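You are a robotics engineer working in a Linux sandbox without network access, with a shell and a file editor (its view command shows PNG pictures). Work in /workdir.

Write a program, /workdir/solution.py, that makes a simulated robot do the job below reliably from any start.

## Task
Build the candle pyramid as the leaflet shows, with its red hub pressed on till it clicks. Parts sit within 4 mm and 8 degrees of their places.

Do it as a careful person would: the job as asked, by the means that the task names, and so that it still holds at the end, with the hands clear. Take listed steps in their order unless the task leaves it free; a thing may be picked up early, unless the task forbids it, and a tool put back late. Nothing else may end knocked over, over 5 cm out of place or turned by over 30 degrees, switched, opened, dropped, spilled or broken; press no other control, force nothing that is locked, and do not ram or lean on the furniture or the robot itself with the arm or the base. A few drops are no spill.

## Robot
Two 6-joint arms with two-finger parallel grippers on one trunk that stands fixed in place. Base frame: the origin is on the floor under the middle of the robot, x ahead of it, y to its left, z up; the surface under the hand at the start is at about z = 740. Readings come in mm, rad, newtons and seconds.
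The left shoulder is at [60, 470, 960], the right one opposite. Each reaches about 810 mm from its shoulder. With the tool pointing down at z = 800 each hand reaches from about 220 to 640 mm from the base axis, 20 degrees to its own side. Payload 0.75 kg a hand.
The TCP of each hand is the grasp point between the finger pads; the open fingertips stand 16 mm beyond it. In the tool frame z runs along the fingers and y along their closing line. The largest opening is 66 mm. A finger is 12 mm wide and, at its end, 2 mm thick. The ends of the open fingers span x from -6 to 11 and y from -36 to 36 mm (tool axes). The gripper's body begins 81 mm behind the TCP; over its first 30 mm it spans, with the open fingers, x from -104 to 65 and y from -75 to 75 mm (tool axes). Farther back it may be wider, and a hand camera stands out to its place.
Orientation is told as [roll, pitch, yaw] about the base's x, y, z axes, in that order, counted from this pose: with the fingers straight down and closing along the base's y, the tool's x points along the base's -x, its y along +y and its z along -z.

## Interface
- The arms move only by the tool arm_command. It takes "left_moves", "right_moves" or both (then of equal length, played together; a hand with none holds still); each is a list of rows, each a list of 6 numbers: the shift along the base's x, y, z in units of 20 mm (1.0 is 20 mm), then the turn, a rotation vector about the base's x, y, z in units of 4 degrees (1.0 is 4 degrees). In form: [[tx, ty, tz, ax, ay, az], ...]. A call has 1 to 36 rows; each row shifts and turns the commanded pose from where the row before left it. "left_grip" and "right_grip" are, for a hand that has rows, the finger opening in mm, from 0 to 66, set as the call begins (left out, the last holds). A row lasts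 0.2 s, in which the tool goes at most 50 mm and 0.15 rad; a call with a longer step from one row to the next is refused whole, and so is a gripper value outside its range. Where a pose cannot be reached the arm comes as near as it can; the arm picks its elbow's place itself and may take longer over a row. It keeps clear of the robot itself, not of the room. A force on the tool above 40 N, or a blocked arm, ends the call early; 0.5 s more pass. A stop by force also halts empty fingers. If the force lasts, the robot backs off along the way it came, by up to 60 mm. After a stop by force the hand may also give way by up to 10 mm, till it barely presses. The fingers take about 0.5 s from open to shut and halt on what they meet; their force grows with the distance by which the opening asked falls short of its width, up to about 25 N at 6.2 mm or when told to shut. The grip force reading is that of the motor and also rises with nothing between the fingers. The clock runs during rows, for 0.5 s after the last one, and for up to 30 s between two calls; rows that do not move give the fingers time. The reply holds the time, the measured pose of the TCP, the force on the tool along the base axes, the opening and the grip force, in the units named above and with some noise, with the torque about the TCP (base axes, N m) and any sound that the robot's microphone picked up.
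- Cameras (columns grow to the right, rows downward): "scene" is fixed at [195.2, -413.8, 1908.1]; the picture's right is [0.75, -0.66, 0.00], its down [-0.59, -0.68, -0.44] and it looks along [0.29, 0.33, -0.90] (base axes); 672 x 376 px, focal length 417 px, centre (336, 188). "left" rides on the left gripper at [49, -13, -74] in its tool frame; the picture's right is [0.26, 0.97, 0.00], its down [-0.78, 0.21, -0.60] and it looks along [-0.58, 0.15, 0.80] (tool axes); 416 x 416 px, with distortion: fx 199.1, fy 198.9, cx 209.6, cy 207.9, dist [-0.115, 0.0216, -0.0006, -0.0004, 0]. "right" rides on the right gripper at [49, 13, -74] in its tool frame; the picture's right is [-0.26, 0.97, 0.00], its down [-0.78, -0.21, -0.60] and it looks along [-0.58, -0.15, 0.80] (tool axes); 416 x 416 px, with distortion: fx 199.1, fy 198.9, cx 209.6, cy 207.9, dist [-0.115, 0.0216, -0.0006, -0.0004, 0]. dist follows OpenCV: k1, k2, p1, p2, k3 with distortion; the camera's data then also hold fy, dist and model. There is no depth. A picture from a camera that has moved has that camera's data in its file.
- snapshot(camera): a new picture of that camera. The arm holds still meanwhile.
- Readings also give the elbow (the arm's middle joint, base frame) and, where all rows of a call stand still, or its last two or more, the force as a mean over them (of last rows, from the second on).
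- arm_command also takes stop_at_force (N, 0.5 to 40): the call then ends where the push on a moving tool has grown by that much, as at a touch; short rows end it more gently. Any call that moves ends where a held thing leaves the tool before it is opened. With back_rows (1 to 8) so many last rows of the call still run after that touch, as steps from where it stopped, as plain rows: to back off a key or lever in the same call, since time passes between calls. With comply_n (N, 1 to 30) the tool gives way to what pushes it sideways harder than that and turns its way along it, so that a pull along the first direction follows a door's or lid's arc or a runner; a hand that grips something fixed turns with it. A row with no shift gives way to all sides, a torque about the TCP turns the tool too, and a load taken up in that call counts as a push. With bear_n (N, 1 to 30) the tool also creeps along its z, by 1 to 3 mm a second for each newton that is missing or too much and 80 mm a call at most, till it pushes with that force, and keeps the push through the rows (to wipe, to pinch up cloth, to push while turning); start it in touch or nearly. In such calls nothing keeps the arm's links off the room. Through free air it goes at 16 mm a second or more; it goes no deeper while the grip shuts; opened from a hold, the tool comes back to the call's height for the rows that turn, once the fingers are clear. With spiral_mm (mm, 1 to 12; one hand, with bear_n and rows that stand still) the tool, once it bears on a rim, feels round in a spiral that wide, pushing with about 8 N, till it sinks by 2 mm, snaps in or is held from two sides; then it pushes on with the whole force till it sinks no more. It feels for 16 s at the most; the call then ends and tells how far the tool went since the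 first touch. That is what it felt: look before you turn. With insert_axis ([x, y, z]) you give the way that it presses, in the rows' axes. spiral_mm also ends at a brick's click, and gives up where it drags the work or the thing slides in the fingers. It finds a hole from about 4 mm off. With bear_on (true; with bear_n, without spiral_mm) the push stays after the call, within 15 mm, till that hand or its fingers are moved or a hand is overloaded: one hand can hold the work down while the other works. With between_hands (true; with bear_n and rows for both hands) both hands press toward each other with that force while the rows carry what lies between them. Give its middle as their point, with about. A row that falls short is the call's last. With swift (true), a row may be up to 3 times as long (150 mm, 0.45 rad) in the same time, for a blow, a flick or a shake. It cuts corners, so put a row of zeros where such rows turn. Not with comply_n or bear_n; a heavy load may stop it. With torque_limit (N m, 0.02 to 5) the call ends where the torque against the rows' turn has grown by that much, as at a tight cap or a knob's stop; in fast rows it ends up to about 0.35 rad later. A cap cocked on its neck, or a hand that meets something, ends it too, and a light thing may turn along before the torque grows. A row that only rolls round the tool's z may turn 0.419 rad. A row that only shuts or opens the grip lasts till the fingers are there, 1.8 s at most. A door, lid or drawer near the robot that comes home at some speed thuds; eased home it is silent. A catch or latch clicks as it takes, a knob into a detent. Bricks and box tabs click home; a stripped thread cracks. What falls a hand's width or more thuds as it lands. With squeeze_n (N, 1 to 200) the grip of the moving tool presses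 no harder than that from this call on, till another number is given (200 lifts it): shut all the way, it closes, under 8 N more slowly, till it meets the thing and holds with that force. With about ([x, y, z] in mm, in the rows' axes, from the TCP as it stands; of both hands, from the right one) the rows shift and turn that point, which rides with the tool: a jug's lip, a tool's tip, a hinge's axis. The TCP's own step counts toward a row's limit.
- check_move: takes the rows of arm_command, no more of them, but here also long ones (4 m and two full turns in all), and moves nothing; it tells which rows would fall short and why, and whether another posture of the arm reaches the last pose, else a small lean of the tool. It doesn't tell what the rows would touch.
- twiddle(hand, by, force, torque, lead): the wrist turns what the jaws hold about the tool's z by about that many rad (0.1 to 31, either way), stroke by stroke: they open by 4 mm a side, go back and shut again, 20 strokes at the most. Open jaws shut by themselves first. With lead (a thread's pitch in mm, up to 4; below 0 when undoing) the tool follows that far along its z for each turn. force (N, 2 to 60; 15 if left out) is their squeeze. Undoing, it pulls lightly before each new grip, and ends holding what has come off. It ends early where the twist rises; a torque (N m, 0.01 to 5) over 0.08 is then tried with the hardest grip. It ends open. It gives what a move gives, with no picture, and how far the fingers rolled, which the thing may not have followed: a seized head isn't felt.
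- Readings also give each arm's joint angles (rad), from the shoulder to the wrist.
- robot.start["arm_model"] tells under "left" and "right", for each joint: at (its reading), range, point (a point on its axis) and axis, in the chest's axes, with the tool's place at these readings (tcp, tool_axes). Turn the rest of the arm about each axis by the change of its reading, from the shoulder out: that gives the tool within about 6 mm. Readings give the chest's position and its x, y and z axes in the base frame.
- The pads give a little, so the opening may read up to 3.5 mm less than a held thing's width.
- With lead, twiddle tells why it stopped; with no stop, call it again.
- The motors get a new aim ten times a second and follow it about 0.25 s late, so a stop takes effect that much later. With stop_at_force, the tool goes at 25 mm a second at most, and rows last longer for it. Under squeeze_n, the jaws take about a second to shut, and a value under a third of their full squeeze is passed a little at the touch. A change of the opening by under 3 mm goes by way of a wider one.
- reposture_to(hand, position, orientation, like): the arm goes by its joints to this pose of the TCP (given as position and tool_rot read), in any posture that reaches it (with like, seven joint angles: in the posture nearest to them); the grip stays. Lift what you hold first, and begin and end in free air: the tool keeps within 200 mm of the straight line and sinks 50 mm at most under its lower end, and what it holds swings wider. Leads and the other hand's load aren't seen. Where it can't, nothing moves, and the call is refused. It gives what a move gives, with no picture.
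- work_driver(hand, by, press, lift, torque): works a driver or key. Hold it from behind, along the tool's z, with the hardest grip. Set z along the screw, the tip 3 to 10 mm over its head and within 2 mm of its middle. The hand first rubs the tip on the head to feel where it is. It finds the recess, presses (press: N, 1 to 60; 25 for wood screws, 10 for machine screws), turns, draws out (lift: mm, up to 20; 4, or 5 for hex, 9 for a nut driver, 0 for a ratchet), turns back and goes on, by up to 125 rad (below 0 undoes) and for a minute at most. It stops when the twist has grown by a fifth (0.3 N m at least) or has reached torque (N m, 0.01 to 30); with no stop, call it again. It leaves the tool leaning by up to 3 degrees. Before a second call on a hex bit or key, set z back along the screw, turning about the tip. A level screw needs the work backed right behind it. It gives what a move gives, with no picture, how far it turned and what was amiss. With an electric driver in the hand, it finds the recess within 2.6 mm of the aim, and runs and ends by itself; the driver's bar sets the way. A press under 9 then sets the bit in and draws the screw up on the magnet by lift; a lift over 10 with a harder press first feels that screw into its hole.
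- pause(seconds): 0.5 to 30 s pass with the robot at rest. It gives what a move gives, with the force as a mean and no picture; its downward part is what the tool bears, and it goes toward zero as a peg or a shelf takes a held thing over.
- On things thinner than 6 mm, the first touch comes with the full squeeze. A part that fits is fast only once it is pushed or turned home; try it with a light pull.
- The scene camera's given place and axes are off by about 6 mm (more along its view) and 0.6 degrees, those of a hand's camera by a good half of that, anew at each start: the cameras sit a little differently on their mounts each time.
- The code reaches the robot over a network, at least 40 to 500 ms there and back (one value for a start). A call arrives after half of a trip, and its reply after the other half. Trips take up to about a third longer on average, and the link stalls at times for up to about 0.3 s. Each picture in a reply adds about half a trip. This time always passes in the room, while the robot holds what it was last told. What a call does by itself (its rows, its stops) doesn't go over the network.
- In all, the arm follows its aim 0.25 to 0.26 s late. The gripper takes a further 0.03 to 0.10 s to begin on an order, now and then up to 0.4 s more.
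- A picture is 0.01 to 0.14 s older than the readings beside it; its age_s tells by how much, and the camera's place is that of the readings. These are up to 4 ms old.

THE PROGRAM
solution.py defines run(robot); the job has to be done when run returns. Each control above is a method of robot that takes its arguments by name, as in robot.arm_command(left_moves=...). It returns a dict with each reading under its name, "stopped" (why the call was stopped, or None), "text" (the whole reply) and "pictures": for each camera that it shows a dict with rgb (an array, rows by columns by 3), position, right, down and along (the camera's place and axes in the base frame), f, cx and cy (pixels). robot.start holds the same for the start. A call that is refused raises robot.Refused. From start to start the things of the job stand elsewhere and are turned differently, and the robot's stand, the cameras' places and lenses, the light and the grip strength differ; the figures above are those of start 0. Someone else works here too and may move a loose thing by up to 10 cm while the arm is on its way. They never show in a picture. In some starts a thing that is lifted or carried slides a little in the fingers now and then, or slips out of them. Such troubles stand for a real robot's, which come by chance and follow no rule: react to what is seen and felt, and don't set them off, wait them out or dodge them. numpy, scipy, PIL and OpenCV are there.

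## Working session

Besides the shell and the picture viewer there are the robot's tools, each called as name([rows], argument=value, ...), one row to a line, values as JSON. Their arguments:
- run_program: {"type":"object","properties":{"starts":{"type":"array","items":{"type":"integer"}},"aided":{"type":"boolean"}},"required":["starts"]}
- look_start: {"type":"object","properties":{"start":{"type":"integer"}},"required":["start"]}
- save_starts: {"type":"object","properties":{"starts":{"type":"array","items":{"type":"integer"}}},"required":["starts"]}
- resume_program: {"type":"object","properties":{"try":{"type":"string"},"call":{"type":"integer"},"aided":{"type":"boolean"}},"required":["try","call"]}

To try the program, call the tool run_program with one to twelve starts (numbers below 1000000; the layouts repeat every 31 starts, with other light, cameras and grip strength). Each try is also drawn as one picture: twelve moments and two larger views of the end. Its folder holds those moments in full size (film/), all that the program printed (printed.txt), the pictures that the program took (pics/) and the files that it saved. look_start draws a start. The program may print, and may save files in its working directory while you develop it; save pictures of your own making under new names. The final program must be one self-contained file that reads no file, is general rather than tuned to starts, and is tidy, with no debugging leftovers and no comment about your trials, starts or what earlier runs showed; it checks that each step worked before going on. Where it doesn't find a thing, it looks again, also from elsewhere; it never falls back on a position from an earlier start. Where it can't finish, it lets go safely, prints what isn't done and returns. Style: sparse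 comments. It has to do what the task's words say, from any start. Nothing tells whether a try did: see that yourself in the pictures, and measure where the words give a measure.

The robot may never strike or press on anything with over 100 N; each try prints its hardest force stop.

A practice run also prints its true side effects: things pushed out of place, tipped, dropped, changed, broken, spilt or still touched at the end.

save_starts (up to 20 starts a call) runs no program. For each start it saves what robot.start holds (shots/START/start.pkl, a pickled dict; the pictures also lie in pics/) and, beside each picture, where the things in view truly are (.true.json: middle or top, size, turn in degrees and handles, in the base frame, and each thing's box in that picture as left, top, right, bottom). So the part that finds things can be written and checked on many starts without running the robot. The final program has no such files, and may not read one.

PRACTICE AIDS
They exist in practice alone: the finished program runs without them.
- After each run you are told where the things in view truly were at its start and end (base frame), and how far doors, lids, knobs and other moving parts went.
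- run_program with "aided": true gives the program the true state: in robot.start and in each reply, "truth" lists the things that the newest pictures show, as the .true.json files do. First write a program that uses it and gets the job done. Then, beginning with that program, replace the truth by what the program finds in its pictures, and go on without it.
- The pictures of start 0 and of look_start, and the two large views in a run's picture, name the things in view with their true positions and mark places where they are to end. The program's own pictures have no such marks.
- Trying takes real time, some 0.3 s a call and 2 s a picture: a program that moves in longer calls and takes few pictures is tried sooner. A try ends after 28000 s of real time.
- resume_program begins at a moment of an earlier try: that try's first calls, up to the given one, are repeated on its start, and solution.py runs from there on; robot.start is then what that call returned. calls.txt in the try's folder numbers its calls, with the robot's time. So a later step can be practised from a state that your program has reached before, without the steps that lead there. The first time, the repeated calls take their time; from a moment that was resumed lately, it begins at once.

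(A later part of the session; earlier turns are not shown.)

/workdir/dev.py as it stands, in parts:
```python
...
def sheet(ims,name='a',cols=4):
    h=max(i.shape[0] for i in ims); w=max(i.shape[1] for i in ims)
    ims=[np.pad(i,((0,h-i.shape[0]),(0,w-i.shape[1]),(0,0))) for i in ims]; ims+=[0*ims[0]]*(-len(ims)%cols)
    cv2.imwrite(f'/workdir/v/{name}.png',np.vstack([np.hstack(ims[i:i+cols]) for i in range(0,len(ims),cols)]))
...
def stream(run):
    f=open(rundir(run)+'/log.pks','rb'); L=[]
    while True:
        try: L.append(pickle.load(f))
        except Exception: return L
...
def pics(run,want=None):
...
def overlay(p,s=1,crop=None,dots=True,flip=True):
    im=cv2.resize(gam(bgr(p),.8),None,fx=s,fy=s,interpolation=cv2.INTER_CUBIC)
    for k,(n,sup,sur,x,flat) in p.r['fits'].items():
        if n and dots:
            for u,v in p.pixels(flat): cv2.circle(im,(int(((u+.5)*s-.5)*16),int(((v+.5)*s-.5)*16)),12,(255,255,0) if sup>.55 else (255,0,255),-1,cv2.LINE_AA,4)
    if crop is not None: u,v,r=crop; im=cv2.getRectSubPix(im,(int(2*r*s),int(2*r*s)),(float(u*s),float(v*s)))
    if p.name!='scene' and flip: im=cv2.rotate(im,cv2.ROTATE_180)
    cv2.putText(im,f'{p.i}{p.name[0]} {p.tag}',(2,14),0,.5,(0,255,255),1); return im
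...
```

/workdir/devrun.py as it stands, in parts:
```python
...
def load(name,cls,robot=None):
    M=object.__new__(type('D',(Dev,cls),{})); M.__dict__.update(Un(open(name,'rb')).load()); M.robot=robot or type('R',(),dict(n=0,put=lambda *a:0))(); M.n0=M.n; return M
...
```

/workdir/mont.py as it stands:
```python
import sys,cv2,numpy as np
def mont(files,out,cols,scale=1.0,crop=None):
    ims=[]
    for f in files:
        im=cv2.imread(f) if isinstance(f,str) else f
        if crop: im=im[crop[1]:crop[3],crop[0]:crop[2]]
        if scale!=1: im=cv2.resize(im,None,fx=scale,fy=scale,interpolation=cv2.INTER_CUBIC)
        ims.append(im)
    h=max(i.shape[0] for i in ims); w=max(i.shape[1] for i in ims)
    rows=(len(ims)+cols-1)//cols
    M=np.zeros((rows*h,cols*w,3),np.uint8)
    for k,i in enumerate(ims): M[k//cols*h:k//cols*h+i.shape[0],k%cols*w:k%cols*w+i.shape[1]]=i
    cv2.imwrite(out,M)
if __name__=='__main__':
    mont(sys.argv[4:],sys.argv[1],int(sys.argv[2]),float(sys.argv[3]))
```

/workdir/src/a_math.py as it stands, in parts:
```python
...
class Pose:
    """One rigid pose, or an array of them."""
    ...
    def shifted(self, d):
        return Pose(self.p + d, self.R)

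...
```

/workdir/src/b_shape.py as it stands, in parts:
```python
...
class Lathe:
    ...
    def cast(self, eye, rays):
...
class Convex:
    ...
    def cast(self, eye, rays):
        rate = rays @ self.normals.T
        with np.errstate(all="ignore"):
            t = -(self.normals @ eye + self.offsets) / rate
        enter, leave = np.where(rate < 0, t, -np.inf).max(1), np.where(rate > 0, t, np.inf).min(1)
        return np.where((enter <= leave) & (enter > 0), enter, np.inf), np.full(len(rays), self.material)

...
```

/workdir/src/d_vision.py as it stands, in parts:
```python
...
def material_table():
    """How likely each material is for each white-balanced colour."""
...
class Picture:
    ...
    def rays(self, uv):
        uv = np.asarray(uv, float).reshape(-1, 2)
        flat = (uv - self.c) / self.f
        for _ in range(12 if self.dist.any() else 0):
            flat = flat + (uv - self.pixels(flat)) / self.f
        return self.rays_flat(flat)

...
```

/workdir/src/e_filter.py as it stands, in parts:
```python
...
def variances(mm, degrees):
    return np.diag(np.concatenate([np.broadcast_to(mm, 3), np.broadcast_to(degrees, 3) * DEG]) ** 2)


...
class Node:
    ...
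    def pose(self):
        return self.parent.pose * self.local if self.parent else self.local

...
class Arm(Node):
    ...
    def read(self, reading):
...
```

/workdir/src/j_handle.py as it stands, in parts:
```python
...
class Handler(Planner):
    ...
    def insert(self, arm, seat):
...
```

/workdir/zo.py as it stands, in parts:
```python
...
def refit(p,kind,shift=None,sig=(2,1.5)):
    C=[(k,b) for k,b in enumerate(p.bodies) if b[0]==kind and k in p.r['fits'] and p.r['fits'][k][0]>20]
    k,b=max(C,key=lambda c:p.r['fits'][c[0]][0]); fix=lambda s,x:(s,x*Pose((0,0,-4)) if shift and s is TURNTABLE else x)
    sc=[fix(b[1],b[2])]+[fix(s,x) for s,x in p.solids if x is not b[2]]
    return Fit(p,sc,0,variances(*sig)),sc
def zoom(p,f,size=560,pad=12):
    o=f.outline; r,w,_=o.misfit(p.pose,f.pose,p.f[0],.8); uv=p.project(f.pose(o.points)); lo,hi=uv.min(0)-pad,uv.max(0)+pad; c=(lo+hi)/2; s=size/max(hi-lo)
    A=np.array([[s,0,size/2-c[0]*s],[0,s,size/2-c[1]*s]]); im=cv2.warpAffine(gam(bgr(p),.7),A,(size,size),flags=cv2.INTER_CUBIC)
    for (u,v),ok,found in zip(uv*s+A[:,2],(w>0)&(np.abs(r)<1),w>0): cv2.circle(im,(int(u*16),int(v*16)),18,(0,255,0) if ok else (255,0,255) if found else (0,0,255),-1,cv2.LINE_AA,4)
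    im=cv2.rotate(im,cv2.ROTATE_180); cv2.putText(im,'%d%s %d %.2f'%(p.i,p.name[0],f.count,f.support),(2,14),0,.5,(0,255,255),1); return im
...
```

```bash
cd /workdir; cat sh.py; cat zo.py; cat pf.py; rm -f v/a.png; python sh.py 022_start0 3 36 0.8 4 1
```

```text
"sh.py run first last [scale cols dots]: overlay sheet of the pictures of these calls"
from dev import *
run=sys.argv[1]; a,b=int(sys.argv[2]),int(sys.argv[3]); s=float(sys.argv[4]) if len(sys.argv)>4 else 1
cols=int(sys.argv[5]) if len(sys.argv)>5 else 4; dots=len(sys.argv)<7 or sys.argv[6]=='1'
if os.path.exists('v/a.png'): os.remove('v/a.png')
sheet([overlay(p,s,dots=dots) for p in pics(run,lambda i,r:a<=i<=b)],cols=cols)
"zoomed refits: green = borne out, red = not"
from dev import *
def refit(p,kind,shift=None,sig=(2,1.5)):
    C=[(k,b) for k,b in enumerate(p.bodies) if b[0]==kind and k in p.r['fits'] and p.r['fits'][k][0]>20]
    k,b=max(C,key=lambda c:p.r['fits'][c[0]][0]); fix=lambda s,x:(s,x*Pose((0,0,-4)) if shift and s is TURNTABLE else x)
    sc=[fix(b[1],b[2])]+[fix(s,x) for s,x in p.solids if x is not b[2]]
    return Fit(p,sc,0,variances(*sig)),sc
def zoom(p,f,size=560,pad=12):
    o=f.outline; r,w,_=o.misfit(p.pose,f.pose,p.f[0],.8); uv=p.project(f.pose(o.points)); lo,hi=uv.min(0)-pad,uv.max(0)+pad; c=(lo+hi)/2; s=size/max(hi-lo)
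    A=np.array([[s,0,size/2-c[0]*s],[0,s,size/2-c[1]*s]]); im=cv2.warpAffine(gam(bgr(p),.7),A,(size,size),flags=cv2.INTER_CUBIC)
    for (u,v),ok,found in zip(uv*s+A[:,2],(w>0)&(np.abs(r)<1),w>0): cv2.circle(im,(int(u*16),int(v*16)),18,(0,255,0) if ok else (255,0,255) if found else (0,0,255),-1,cv2.LINE_AA,4)
    im=cv2.rotate(im,cv2.ROTATE_180); cv2.putText(im,'%d%s %d %.2f'%(p.i,p.name[0],f.count,f.support),(2,14),0,.5,(0,255,255),1); return im
if __name__=='__main__':
    if os.path.exists('v/a.png'): os.remove('v/a.png')
    ims=[]
    for a in sys.argv[1:]:
        run,i,kind=a.split(':'); p=pics(run,lambda j,r:j==int(i))[0]; ims.append(zoom(p,refit(p,kind,run[:3]<'016')[0]))
    sheet(ims,cols=3)
"parametric shape fit from logged pictures: pf.py kind far 'glob'..."
from dev import *
from scipy.spatial import cKDTree
def m_tree(d): return Shape(Lathe([(0,0,CREAM),(d['t']-1,0),(d['t'],1),(d['t'],d['z0'],GREEN),(14,d['z0']),(14,d['z1']),(d['a'],d['z2']),(d['b'],d['z2']),(d['c'],d['z3']),(d['e'],d['z3']),(.6,64),(0,64)]))
def m_turntable(d): return Shape(
    Lathe([(0,0,BRASS),(3,0),(4,1),(4,d['d0']),(0,d['d0'])]),
    Lathe([(0,d['d0'],CREAM),(52-d['ch'],d['d0']),(52,d['d0']+d['ch']),(52,d['r0'],RED),(52,d['r1'],CREAM),(52,d['d1']-d['ch']),(52-d['ch'],d['d1']),(0,d['d1'])]),
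    Lathe([(0,d['d1'],CREAM),(d['s'],d['d1']),(d['s'],d['n0']),(d['nr'],d['n1']),(d['br'],d['bz']),(d['tr'],d['tz']),(0,d['tz'])]),
    Lathe([(0,d['tz'],BRASS),(d['sh'],d['tz']),(d['sh'],d['sz']),(d['tip'],d['sz']),(d['tip'],205),(1,208),(0,208)]),
    *[spot(d['hr'],d['d1'],xy) for xy in ring(d['R'],0)])
def m_base(d):
    h=d['h']
    return Shape(Lathe([(0,0,WOOD),(100-d['c0'],0),(100,d['c0']),(100,h-d['ch']),(100-d['cr'],h),(0,h)]),
        Lathe([(d['br'],h,BRASS),(d['br'],40),(d['bh'],40,DARK),(0,40)]),
        *[spot(d['hr'],h,xy) for xy in ring(d['P'],90)],
        *[Lathe([(d['d0'],h,BRASS),(d['dr'],h+d['dh']),(d['cu'],h+d['dh']),(d['cu'],d['ct']),(d['ci'],d['ct'],DARK),(0,d['ct'])],xy) for xy in ring(d['R'],30)])
def m_pillar(d): return Shape(Lathe([(0,0,CREAM),(d['p0'],0),(d['pr'],d['pz']),(d['pr'],d['z0']),(8,d['z0']),(8,d['a']),(d['nr'],d['nz']),(d['r1'],d['c']),(d['r2'],d['b0'],RED),(d['r2'],d['b1'],CREAM),(d['r1'],d['C']),(d['nr'],d['NZ']),(8,d['A']),(8,d['z1']),(d['PR'],d['z1']),(d['PR'],d['PZ']),(d['P0'],174),(0,174)]))
def m_yoke(d): return Shape(Lathe([(0,0,GREEN),(d['c'],0),(d['c'],10),(d['ch'],10,DARK),(0,10)]),
        *[Lathe([(0,0,GREEN),(d['e'],0),(d['e'],10),(d['eh'],10,DARK),(0,10)],xy) for xy in ring(72,90)],
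        *[box((d['c']-3,65),(-d['w'],d['w']),(d['z0'],d['z1']),GREEN,Pose(R=rot_z((90+120*k)*DEG))) for k in range(3)])
def m_candle(d): return Shape(Lathe([(0,0,RED),(d['r0'],0),(7,d['z0']),(7,d['z1']),(d['r1'],d['z2']),(0,d['z2'])]))
def m_hub(d): return Shape(Lathe([(0,0,RED),(d['r']-d['c0'],0),(d['r'],d['c0']),(d['r'],d['h']-d['c1']),(d['r']-d['c1'],d['h']),(0,d['h'])]),
            *[box((d['R']-d['l'],d['R']+d['l']),(-d['w'],d['w']),(d['h']-.1,d['h']+.05),DARK,Pose(R=rot_z(k*np.pi/3))) for k in range(6)])
def m_vane(d): return Shape(box((d['x0'],40),(-d['w'],d['w']),(0,d['h']),CREAM),box((-d['pl'],d['pl']),(-d['pw'],d['pw']),(-d['pz'],0),CREAM),
    Convex(Pose((0,0,d['zc']),rot_x(d['roll']*3*DEG))([(x,sd*y,z) for x,y in ((d['xa'],d['ya']),(d['xb'],d['yb']),(d['xc'],d['yc']),(d['x0']+116,d['yd'])) for sd in (-1,1) for z in (-d['t'],d['t'])]),CREAM))
MODELS=dict(tree=[m_tree,dict(t=6.3,z0=16,z1=24,a=7.5,z2=34,b=11,c=4.5,z3=48,e=8)],
  turntable=[m_turntable,dict(d0=24,ch=1,r0=27.5,r1=34.5,d1=38,s=7,n0=102,nr=5.8,n1=105,br=7.3,bz=114,tr=5.5,tz=124,sh=4,sz=196,tip=2.5,hr=6.8,R=34.3)],
  base=[m_base,dict(h=19.7,c0=2,ch=2.7,cr=3,br=8.8,bh=5.4,hr=4.1,P=72,d0=14,dr=16,dh=2.3,cu=9.5,ct=36,ci=7.4,R=80)],
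  pillar=[m_pillar,dict(p0=2,pr=3.8,pz=3,z0=12,a=26,nr=6.5,nz=29,r1=7.5,c=36,r2=7.5,b0=81,b1=92,C=138,NZ=145,A=148,z1=162,PR=3.8,PZ=171,P0=2)],
  yoke=[m_yoke,dict(c=15,ch=6.7,e=10,eh=5.5,w=6.1,z0=.5,z1=9.5)],
  candle=[m_candle,dict(r0=6,z0=1,z1=68,r1=2,z2=75)],
  hub=[m_hub,dict(r=30,c0=.5,c1=.5,h=26,R=20.5,l=4.5,w=3)],
  vane=[m_vane,dict(x0=-6,w=4,h=8,pl=4.2,pw=2.7,pz=17,zc=4,roll=35/3,xa=36,ya=5,xb=104,yb=22,xc=108.5,yc=20.5,yd=17,t=1.3)])
def shape_slopes(p,o,pose,J,shapes):
    eye=pose.local(p.pose.p); g=J[:,:3]@pose.R
    def near(sh):
        E=[pc.edges(eye,0.7) for pc in sh.pieces]; X,T=(np.concatenate(a) for a in zip(*E)); T=T/norm(T,axis=1,keepdims=True)
        k=cKDTree(X).query(o.points,4)[1]; d=X[k]-o.points[:,None]; d-=T[k]*(d*T[k]).sum(2,keepdims=True)
        cost=norm(d,axis=2)+3*np.abs((T[k]*g[:,None]).sum(2))/norm(g,axis=1)[:,None]
        d=d[np.arange(len(d)),cost.argmin(1)]; return (d*g).sum(1)*(norm(d,axis=1)<0.45)
    return np.stack([near(sh)/0.15 for sh in shapes],1)
def gather(kind,far,globs,most=40):
    V=[]
    for run in (r[5:] for g in globs for r in sorted(glob.glob('runs/'+g))):
        def want(i,r): return r['name']!='scene' and any(isinstance(k,int) and r['bodies'][k][0]==kind and f[0]>40 and f[1]>.35 and norm(f[3][0]-r['pose'][0])<far for k,f in r['fits'].items())
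        for p in pics(run,want):
            fix=lambda s,x:(s,x*Pose((0,0,-4)) if run[:3]<'016' and s is TURNTABLE else x)
            for k,f in p.r['fits'].items():
                if isinstance(k,int) and p.bodies[k][0]==kind and f[0]>40 and f[1]>.35 and norm(f[3][0]-p.pose.p)<far:
                    b=p.bodies[k]; V.append([p,fix(b[1],b[2])[1],fix(b[1],b[2])[1],[fix(s,x) for s,x in p.solids if x is not b[2]]])
    return [V[i] for i in np.random.default_rng(0).permutation(len(V))[:most]]
def solve(kind,V,fixed=(),its=(3.5,3,2,2,1.5),sig=(2,1.0)):
    f,d=MODELS[kind]; free=[a for a in d if a not in fixed]; n=len(free); d0=dict(d); P0=np.linalg.inv(variances(*sig))
    for reach in its:
        sh=f(d); PS=[f({**d,a:d[a]+.15}) for a in free]; H=np.eye(n)/1.5**2; g=H@np.array([d[a]-d0[a] for a in free]); back=[]; R=[]
        for v in V:
            p,x,x0,rest=v; o=Outline(p,[(sh,x)]+rest,0)
            if len(o.points)<10: continue
            o.search(p,reach); r,w,J=o.misfit(p.pose,x,p.f[0],reach/2.5); R+=list((w>0)&(np.abs(r)<1)); w=w*2
            A=np.hstack([J,shape_slopes(p,o,x,J,PS)]); aw=A.T@w; den=w.sum()+30
            M=A.T*w@A-np.outer(aw,aw)/den; b=A.T@(w*r)-aw*(w@r)/den; M[:6,:6]+=P0; b[:6]+=P0@x0.twist_to(x)
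            K=np.linalg.inv(M[:6,:6]); H+=M[6:,6:]-M[6:,:6]@K@M[:6,6:]; g+=b[6:]-M[6:,:6]@K@b[:6]; back.append((v,K,M[:6,6:],b[:6]))
        C=np.linalg.inv(H); dx=np.clip(-C@g,-1.5,1.5)
        for v,K,M,b in back: v[1]=v[1].moved(-K@(b+M@dx))
        for a,e in zip(free,dx): d[a]=float(d[a]+e)
    print(kind,len(V),'views support %.2f'%np.mean(R),' '.join('%s=%.1f(%.2f)'%(a,d[a],s) for a,s in zip(free,np.sqrt(np.diag(C)))))
if __name__=='__main__':
    kind,*fixed=sys.argv[1].split(','); solve(kind,gather(kind,float(sys.argv[2]),sys.argv[3:]),fixed)
```

View /workdir/v/a.png

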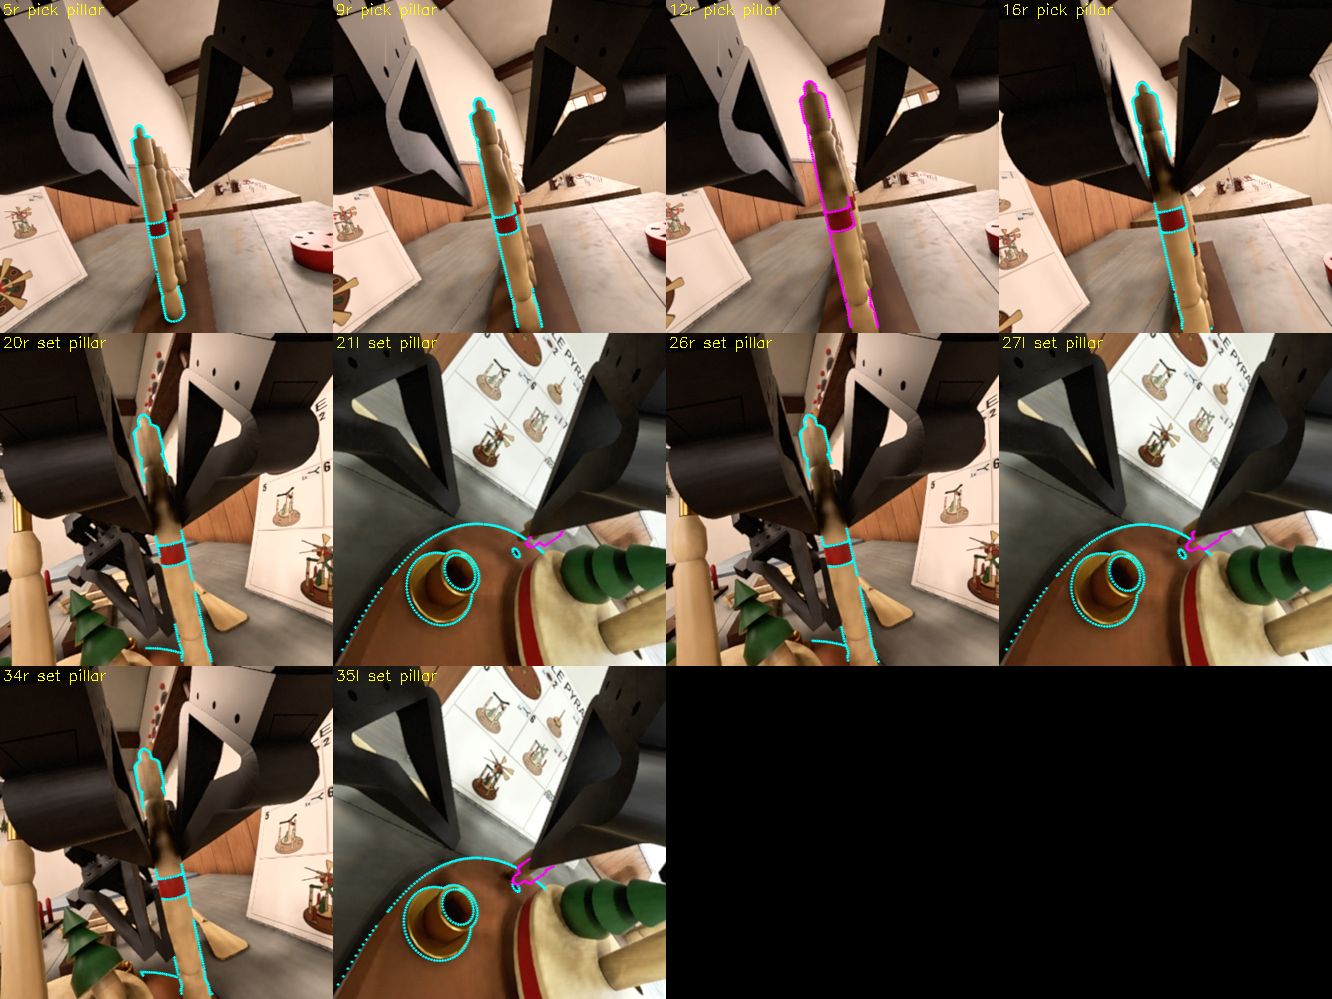

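```bash
cd /workdir; cat > t26.py <<'E'
from dev import *
L=[e for e in stream('022_start0') if e[0]!='pic']; last=None
for i,e in enumerate(L):
    T=e[2].get('truth') or []
    s=[(t['name'][-8:],[round(x) for x in t['centre']],round(t.get('tilt',-1))) for t in T if 'tree' in t['name'] and t['centre'][1]<200 or 'turnt' in t['name']]
    if s and str(sorted(s))!=last and e[0]=='snapshot' and e[1]['camera']=='right' or i<2: print(i,sorted(s)); last=str(sorted(s))
print(L[21][2]['truth'][0])
E
python t26.py; rm -f v/a.png; python - <<'E'
import sys; sys.path.insert(0,'/workdir')
from dev import *
sheet([overlay(p,.8,dots=False) for p in pics('022_start0',lambda i,r:i in(43,44,56,57,64,65,103,104))],cols=4)
E
```

```text
0 [('fir tree', [442, 33, 818], 42), ('fir tree', [506, 28, 818], 35), ('urntable', [486, 7, 864], 2)]
1 [('fir tree', [441, 33, 817], 42), ('fir tree', [506, 28, 818], 35), ('urntable', [486, 7, 864], 2)]
34 [('fir tree', [441, 33, 817], 43), ('fir tree', [506, 29, 818], 36), ('urntable', [486, 7, 864], 2)]
37 [('fir tree', [441, 33, 817], 43), ('fir tree', [505, 29, 818], 36), ('urntable', [486, 7, 864], 2)]
43 [('fir tree', [441, 33, 817], 43), ('fir tree', [505, 29, 818], 37), ('urntable', [486, 7, 864], 2)]
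56 [('fir tree', [441, 33, 817], 43), ('fir tree', [505, 29, 818], 39), ('urntable', [486, 8, 864], 2)]
59 [('fir tree', [441, 33, 817], 44), ('fir tree', [505, 29, 818], 39), ('urntable', [486, 8, 864], 2)]
64 [('fir tree', [441, 33, 817], 44), ('fir tree', [504, 30, 817], 40), ('urntable', [486, 8, 864], 2)]
71 [('fir tree', [409, 51, 771], 106), ('fir tree', [507, 57, 803], 124), ('urntable', [485, 8, 864], 3)]
84 [('fir tree', [409, 51, 771], 106), ('fir tree', [505, 65, 790], 157), ('urntable', [485, 8, 864], 3)]
103 [('fir tree', [409, 51, 771], 106), ('fir tree', [505, 66, 790], 156), ('urntable', [485, 8, 864], 3)]
{'name': 'pyramid base', 'centre': [484.0, 4.0, 760.0], 'size': [200.0, 200.0, 40.0], 'yaw': -85.0, 'tilt': 0, 'foot_top_z': [740.0, 780.0]}
```

View /workdir/v/a.png

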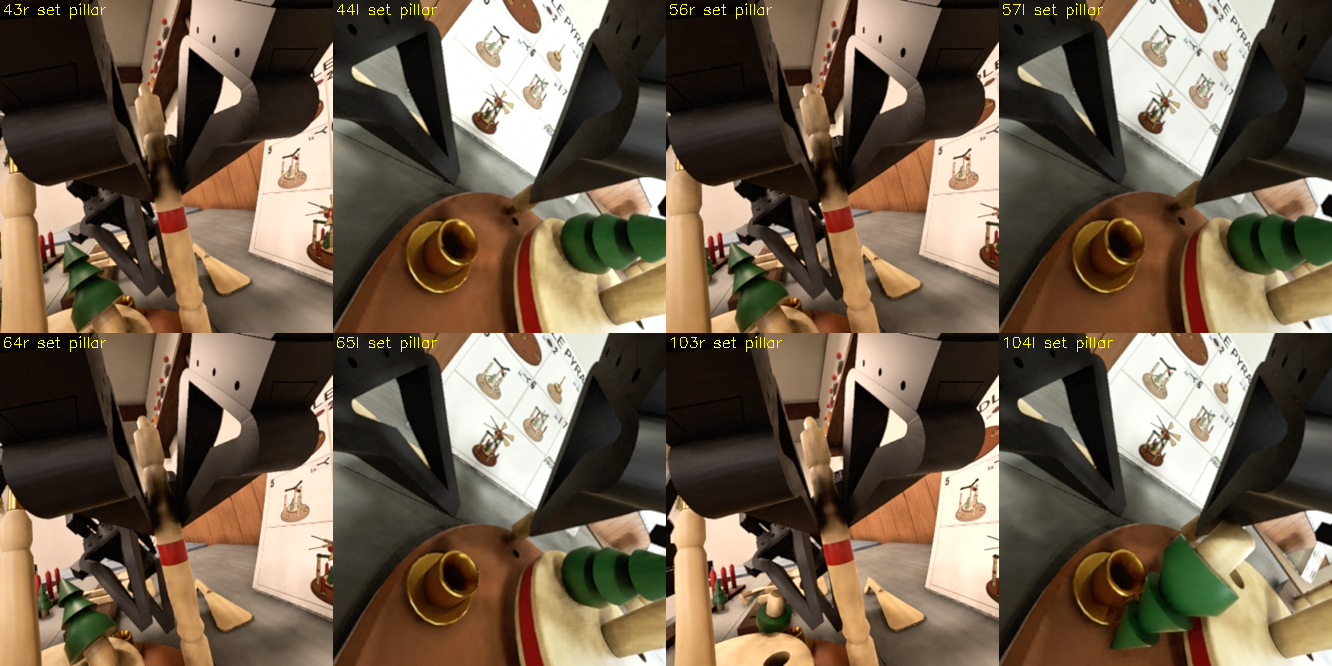

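```bash
cd /workdir; cat > tr.py <<'E'
"tr.py run name...: truth changes of these things"
from dev import *
L=[e for e in stream(sys.argv[1]) if e[0]!='pic']; seen=[]
for i,e in enumerate(L):
    for t in e[2].get('truth') or []:
        if any(k in t['name'] for k in sys.argv[2:]):
            x=np.array([*t['centre'],t['tilt']/1.5]); k=t['name'].split()[-1]
            if not any(k==a and norm(x-b)<2.1 for a,b in seen): seen.append((k,x)); print(i,k,[round(a) for a in t['centre']],'tilt',t['tilt'],'yaw',t['yaw'])
E
python tr.py 021_start0 tree turnt | tail -32; cat runs/021_start0/calls.txt | sed -n '1,3p;110,116p'; head -3 runs/022_start0/calls.txt
```

```text
15 tree [518, 17, 833] tilt 2 yaw 9.0
16 tree [519, 17, 831] tilt 2 yaw 9.0
17 tree [517, 17, 829] tilt 2 yaw 9.0
22 turntable [490, 5, 864] tilt 3 yaw 117.0
22 tree [517, 17, 826] tilt 2 yaw 9.0
28 tree [516, 19, 830] tilt 3 yaw 8.0
31 tree [521, 21, 826] tilt 2 yaw 8.0
34 turntable [488, 6, 864] tilt 3 yaw 118.0
36 tree [522, 22, 828] tilt 2 yaw 8.0
37 tree [516, 23, 826] tilt 3 yaw 8.0
38 tree [516, 23, 830] tilt 3 yaw 8.0
39 tree [517, 21, 830] tilt 3 yaw 8.0
40 tree [517, 21, 822] tilt 2 yaw 7.0
43 tree [517, 20, 819] tilt 2 yaw 7.0
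46 tree [519, 17, 819] tilt 2 yaw 6.0
49 tree [521, 11, 818] tilt 2 yaw 6.0
71 tree [289, 76, 810] tilt 0 yaw 111.0
73 tree [463, 31, 844] tilt 3 yaw 171.0
75 tree [465, 31, 844] tilt 2 yaw 171.0
78 tree [464, 30, 835] tilt 3 yaw 170.0
81 tree [465, 31, 831] tilt 3 yaw 169.0
86 turntable [488, 3, 864] tilt 3 yaw 101.0
86 tree [520, 10, 820] tilt 3 yaw 5.0
86 tree [464, 30, 825] tilt 3 yaw 168.0
89 tree [464, 29, 822] tilt 3 yaw 168.0
92 turntable [481, 8, 864] tilt 3 yaw 102.0
92 tree [516, 13, 822] tilt 3 yaw 6.0
92 tree [461, 29, 819] tilt 2 yaw 168.0
95 turntable [479, 7, 864] tilt 4 yaw 103.0
95 tree [459, 28, 819] tilt 3 yaw 169.0
99 turntable [484, 7, 864] tilt 2 yaw 102.0
99 tree [518, 13, 821] tilt 2 yaw 7.0
1 1.4 s arm_command
2 4.6 s arm_command
3 5.8 s arm_command
110 246.8 s arm_command
111 249.4 s arm_command
112 249.5 s snapshot
113 260.0 s arm_command
114 261.2 s arm_command
115 267.3 s arm_command
116 267.4 s snapshot
1 1.4 s arm_command
2 4.6 s arm_command
3 5.8 s arm_command
```

```bash
cd /workdir; cat train.py; ls runs; du -sh runs; df -h /workdir | tail -1
```

```text
from dev import *
D=[np.load(f) for f in glob.glob('col_*.npz')]; X=np.vstack([d['X'] for d in D]); Y=np.concatenate([d['Y'] for d in D]); Y[Y==DARK]=ANY
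rng=np.random.default_rng(0); rows=[]; TX=[];TY=[]
for m,K in ((TABLE,3),(WOOD,2),(BRASS,3),(CREAM,3),(RED,3),(GREEN,3),(RACK,2),(BLACK,2),(PALE,1)):
    x=X[Y==m]; n=len(x)
    if m==PALE: x=x[x.min(1)>1.0]
    x=x[rng.integers(len(x),size=20000)]; TX.append(x[:4000]); TY.append(np.full(4000,m))
    x=colour_features(x*np.exp(rng.normal(-.03,.13,(len(x),1))+rng.normal(0,.015,x.shape)))
    o=np.argsort(x[:,2]); mu=np.array([x[c].mean(0) for c in np.array_split(o,K)]); s=np.tile(x.std(0),(K,1)); w=np.ones(K)/K
    for it in range(60):
        d=(((x[:,None]-mu)/s)**2).sum(2); r=w*(1+d/6)**-4.5/s.prod(1); r/=r.sum(1,keepdims=True); u=r*9/(6+d)
        mu=u.T@x/u.sum(0)[:,None]; s=np.sqrt(np.einsum('nk,nkd->kd',u,(x[:,None]-mu)**2)/r.sum(0)[:,None]+.03**2); w=r.mean(0)
    print(NAMES[m],n); rows+=[(m,w[k],*mu[k],*s[k]) for k in range(K)]
txt='COLOURS = [\n'+''.join('    (%s, %.2f, (%.2f, %.2f, %.2f), (%.2f, %.2f, %.2f)),\n'%(NAMES[r[0]],*r[1:]) for r in rows)+']\n'; print(txt); open('colours.txt','w').write(txt)
def table(x):
    P=np.zeros((len(x),10))
    for m,w,*r in rows: P[:,m]+=w*(1+(((x-r[:3])/r[3:])**2).sum(1)/6)**-4.5/np.prod(r[3:])
    return P/P.sum(1,keepdims=True)
TX=np.vstack(TX); TY=np.concatenate(TY); P=table(colour_features(TX)); p=Picture.__new__(Picture); p.white=np.ones(3); Q=Picture.materials[p.classify(TX)]
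for m in sorted(set(TY)): print('%6s'%NAMES[m],P[TY==m].mean(0).round(2),'old %.2f'%Q[TY==m,m].mean())
003_start0
004_start0
005_start0
006_start31
006_start33
006_start36
006_start37
007_start3
007_start40
007_start52
008_start40
008_start52
009_start0
010_start0
010_start1
011_start5
011_start7
012_start62
012_start65
012_start66
012_start72
012_start74
012_start81
013_start109
013_start110
013_start113
013_start116
013_start118
013_start120
013_start96
013_start97
014_start0
014_start2
015_start2
016_start0
016_start2
017_start0
017_start2
018_start0
019_start0
020_start0
021_start0
022_start0
769M	runs
/dev/vda        252G  3.0G   79G   4% /
```

```bash
cd /workdir; cat > t27.py <<'E'
from zo import *
ims=[]
for run,i,kind in (('022_start0',27,'base'),('022_start0',12,'pillar'),('022_start0',26,'pillar'),('021_start0',79,'tree'),('021_start0',79,'turntable'),('021_start0',80,'base')):
    p=pics(run,lambda j,r:j==i)[0]; ims.append(zoom(p,refit(p,kind)[0],480))
sheet(ims,cols=3)
E
rm -f v/a.png; python t27.py
```

```text
(no output)
```

View /workdir/v/a.png

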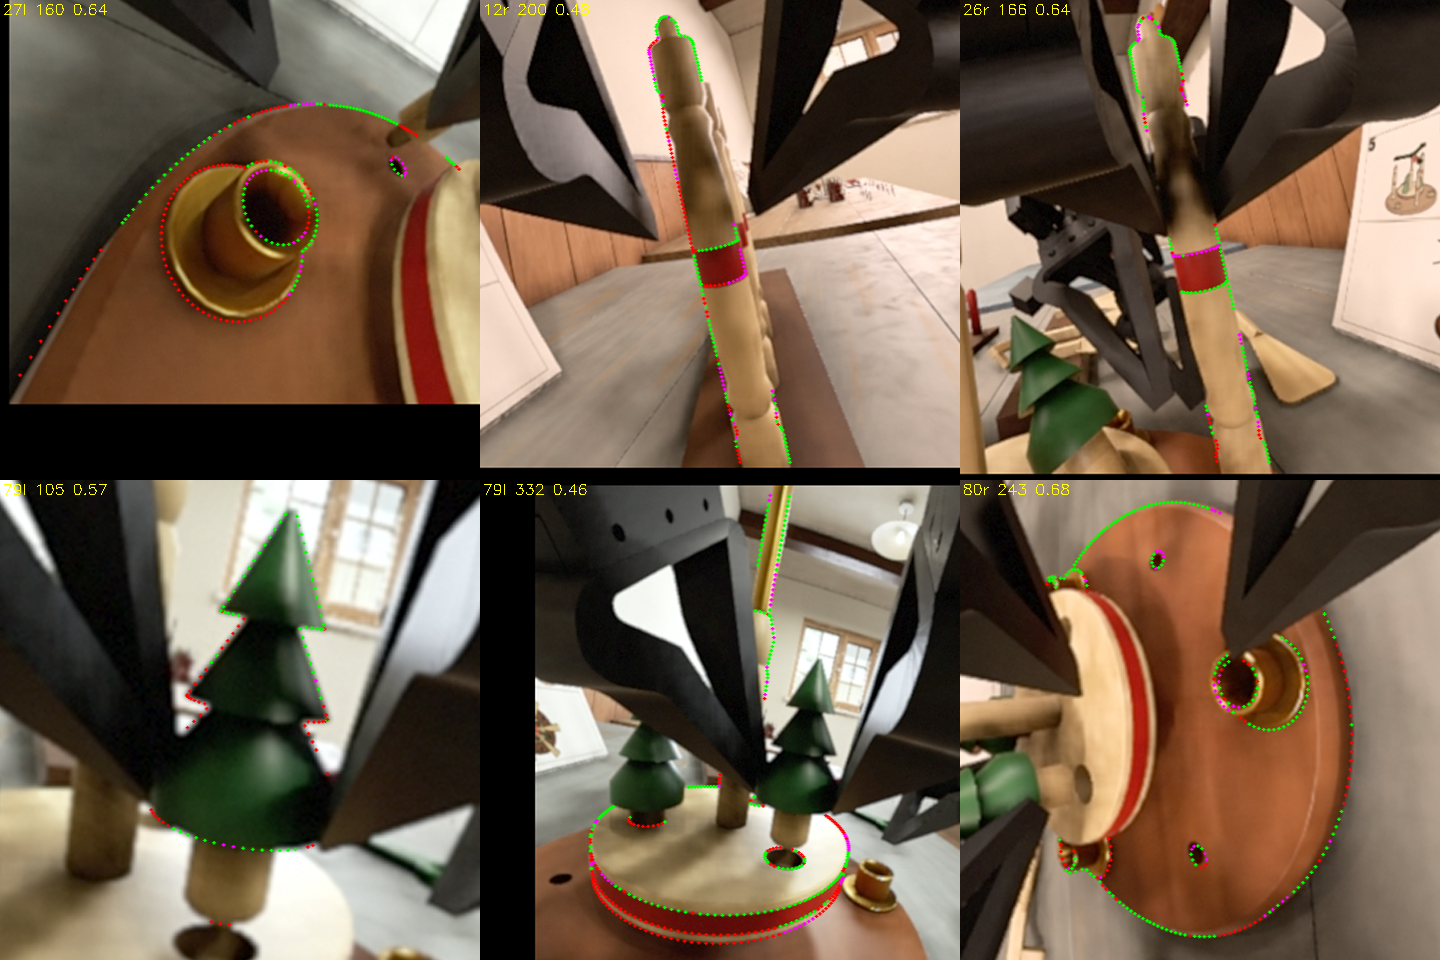

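```bash
cd /workdir; cat > col.py <<'E'
"col.py glob...: labelled colours from close-ups"
from dev import *
rng=np.random.default_rng(0)
for run in (r[5:] for g in sys.argv[1:] for r in sorted(glob.glob('runs/'+g))):
    X=[];Y=[]; P=pics(run,lambda i,r:r['name']!='scene' and r['tag']!=''); P=[P[i] for i in rng.permutation(len(P))[:36]]
    for p in P:
        good={k:f for k,f in p.r['fits'].items() if isinstance(k,int) and f[0]>60 and f[1]>.45 and norm(f[3][0]-p.pose.p)<330}
        if not good: continue
        sc=[(p.bodies[k][1],Pose(*f[3])) for k,f in good.items()]; sc+=[(s,x) for s,x in p.solids if not any(x is p.bodies[k][2] for k in good)]
        uv=np.stack(np.meshgrid(np.arange(0,416,2),np.arange(0,416,2)),-1); d,o,m=(a.reshape(208,208) for a in cast(sc,p.pose.p,p.rays(uv)))
        rgb=p.rgb[::2,::2]/p.white; far=cv2.erode((m!=BLACK).astype('u1'),np.ones((7,7)))>0
        for mat in (WOOD,BRASS,CREAM,RED,GREEN,RACK):
            for k in range(len(good)):
                mask=((m==mat)&(o==k)).astype('u1'); inner=cv2.erode(mask,np.array([[0,1,0],[1,1,1],[0,1,0]],'u1'))>0; deep=cv2.erode(mask,np.ones((9,9)))>0
                x=rgb[inner&far&(~deep|(rng.random(deep.shape)<.15))]; x=x[rng.permutation(len(x))[:400]]; X.append(x); Y.append(np.full(len(x),mat))
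    if X: np.savez(f'near_{run}.npz',X=np.vstack(X),Y=np.concatenate(Y)); print(run,np.bincount(np.concatenate(Y)))
E
time python col.py '014*' '015*' '016*' '017*' '021*' '022*'
python - <<'E'
s=open('/workdir/train.py').read()
s=s.replace("rng=np.random.default_rng(0);","D=[np.load(f) for f in glob.glob('near_*.npz')]; XN=np.vstack([d['X'] for d in D]); YN=np.concatenate([d['Y'] for d in D])\nrng=np.random.default_rng(0);")
s=s.replace("    x=x[rng.integers(len(x),size=20000)];","    x=x[rng.integers(len(x),size=20000)]\n    if (YN==m).sum()>3000: x[::2]=XN[YN==m][rng.integers((YN==m).sum(),size=10000)]\n   ")
s=s.replace("(WOOD,2),(BRASS,3),(CREAM,3),(RED,3),(GREEN,3)","(WOOD,3),(BRASS,4),(CREAM,5),(RED,4),(GREEN,5)")
open('/workdir/train.py','w').write(s)
E
python train.py
```

```text
014_start0 [   0 4800    0 4785 6194  532 1137  400]
014_start2 [   0 4800    0 6458 4000  341]
015_start2 [   0    0    0    0    0    0 6921]
016_start0 [   0 4800    0 5290 6400  480]
016_start2 [   0 3200    0 5082 3504  214]
017_start0 [    0  8000     0  8622 10420  2972  3138]
017_start2 [   0 4800    0 7024 6800  383]
021_start0 [    0 12800     0 10398 12483  6252  6691]
022_start0 [   0 6400    0 6400 7600 2179]
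TABLE 67200
WOOD 52336
BRASS 31800
CREAM 67251
RED 38379
GREEN 50532
RACK 67466
BLACK 67801
PALE 45295
COLOURS = [
    (TABLE, 0.01, (0.62, -0.58, -1.00), (0.32, 0.20, 0.42)),
    (TABLE, 0.21, (0.04, -0.08, -0.53), (0.07, 0.07, 0.25)),
    (TABLE, 0.77, (-0.00, 0.01, -0.04), (0.06, 0.06, 0.18)),
    (WOOD, 0.26, (1.23, -1.11, -1.19), (0.11, 0.19, 0.33)),
    (WOOD, 0.52, (1.05, -0.85, -0.57), (0.09, 0.12, 0.23)),
    (WOOD, 0.22, (0.73, -0.46, -0.23), (0.18, 0.18, 0.23)),
    (BRASS, 0.23, (1.64, -1.80, -1.86), (0.34, 0.46, 0.18)),
    (BRASS, 0.30, (1.13, -2.61, -1.52), (0.19, 0.42, 0.17)),
    (BRASS, 0.29, (0.81, -2.05, -1.01), (0.12, 0.42, 0.23)),
    (BRASS, 0.18, (0.42, -1.11, -0.23), (0.18, 0.40, 0.30)),
    (CREAM, 0.07, (0.56, -0.99, -0.99), (0.13, 0.22, 0.47)),
    (CREAM, 0.17, (0.38, -0.74, -0.19), (0.07, 0.10, 0.21)),
    (CREAM, 0.22, (0.25, -0.57, 0.09), (0.06, 0.10, 0.14)),
    (CREAM, 0.45, (0.14, -0.37, 0.30), (0.07, 0.11, 0.14)),
    (CREAM, 0.10, (0.02, -0.24, 0.41), (0.10, 0.13, 0.12)),
    (RED, 0.48, (3.42, -0.49, -1.60), (0.28, 0.20, 0.25)),
    (RED, 0.21, (2.91, -0.80, -1.32), (0.50, 0.40, 0.27)),
    (RED, 0.22, (2.58, -0.20, -0.70), (0.33, 0.10, 0.23)),
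    (RED, 0.09, (0.85, -0.19, -0.04), (0.47, 0.29, 0.29)),
    (GREEN, 0.12, (-0.31, -0.39, -2.52), (0.21, 0.25, 0.17)),
    (GREEN, 0.20, (-1.24, -1.39, -1.90), (0.35, 0.27, 0.26)),
    (GREEN, 0.29, (-1.53, -1.30, -1.13), (0.13, 0.11, 0.22)),
    (GREEN, 0.22, (-1.20, -1.01, -0.88), (0.14, 0.13, 0.26)),
    (GREEN, 0.17, (-0.66, -0.54, -0.64), (0.25, 0.21, 0.44)),
    (RACK, 0.75, (0.87, -0.76, -1.18), (0.14, 0.18, 0.37)),
    (RACK, 0.25, (0.54, -0.35, -0.62), (0.15, 0.15, 0.30)),
    (BLACK, 0.55, (0.19, -0.19, -1.99), (0.11, 0.13, 0.32)),
    (BLACK, 0.45, (0.07, -0.01, -1.69), (0.09, 0.11, 0.57)),
    (PALE, 1.00, (0.00, 0.10, 0.45), (0.06, 0.06, 0.15)),
]

 TABLE [0.89 0.   0.   0.   0.01 0.   0.   0.01 0.03 0.06] old 0.83
  WOOD [0.   0.79 0.   0.04 0.01 0.02 0.01 0.13 0.   0.01] old 0.64
 BRASS [0.   0.03 0.   0.86 0.05 0.01 0.   0.03 0.   0.  ] old 0.87
 CREAM [0.01 0.01 0.   0.03 0.89 0.   0.   0.03 0.   0.02] old 0.84
   RED [0.   0.03 0.   0.01 0.01 0.93 0.   0.01 0.   0.  ] old 0.90
 GREEN [0.01 0.   0.   0.   0.   0.   0.94 0.   0.03 0.  ] old 0.87
  RACK [0.02 0.15 0.   0.04 0.02 0.01 0.   0.74 0.02 0.  ] old 0.74
 BLACK [0.04 0.01 0.   0.   0.   0.   0.02 0.01 0.91 0.  ] old 0.92
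  PALE [0.05 0.   0.   0.   0.02 0.   0.   0.   0.   0.93] old 0.92
real	0m42.143s
user	0m40.047s
sys	0m0.958s
```

```bash
cd /workdir; cat > ev2.py <<'E'
"support of close-ups"
from dev import *
def sample(globs,per=14):
    rng=np.random.default_rng(0); V={}
    for run in (r[5:] for g in globs for r in sorted(glob.glob('runs/'+g))):
        P=pics(run,lambda i,r:r['name']!='scene' and r['tag']!='')
        for p in P:
            for k,f in p.r['fits'].items():
                if isinstance(k,int) and f[0]>60 and f[1]>.3 and norm(f[3][0]-p.pose.p)<300: V.setdefault(p.bodies[k][0],[]).append((p,k))
    return {k:[v[i] for i in rng.permutation(len(v))[:per]] for k,v in V.items()}
def ev(V,**kw):
    out=''
    for kind,v in V.items():
        S=[];F=[]
        for p,k in v:
            p.__dict__.pop('codes',None); b=p.bodies[k]; rest=[(s,x) for s,x in p.solids if x is not b[2]]
            f=Fit(p,[(b[1],b[2])]+rest,0,variances(1,.7),**kw); S.append(f.support)
            g=Fit(p,[(b[1],b[2].shifted(p.pose.R[:,0]*35))]+rest,0,variances(1,.7),**kw); F.append(g.support)
        out+=' %s %.2f(%.2f) off %.2f(%.2f)'%(kind[:4],np.mean(S),min(S),np.mean(F),max(F))
    print(out)
if __name__=='__main__':
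    V=sample(sys.argv[1:]); ev(V)
    exec(open('colours.txt').read(),globals()); import dev; dev.COLOURS=COLOURS; Picture.materials=material_table(); ev(V)
E
python ev2.py '017*' '021*' '022*'
```

```text
 turn 0.64(0.41) off 0.05(0.09) base 0.65(0.48) off 0.05(0.08) tree 0.65(0.49) off 0.01(0.07) vane 0.53(0.53) off 0.09(0.09) pill 0.61(0.44) off 0.02(0.20)
 turn 0.73(0.55) off 0.06(0.10) base 0.74(0.61) off 0.05(0.10) tree 0.81(0.71) off 0.01(0.07) vane 0.48(0.48) off 0.03(0.03) pill 0.66(0.62) off 0.05(0.25)
```

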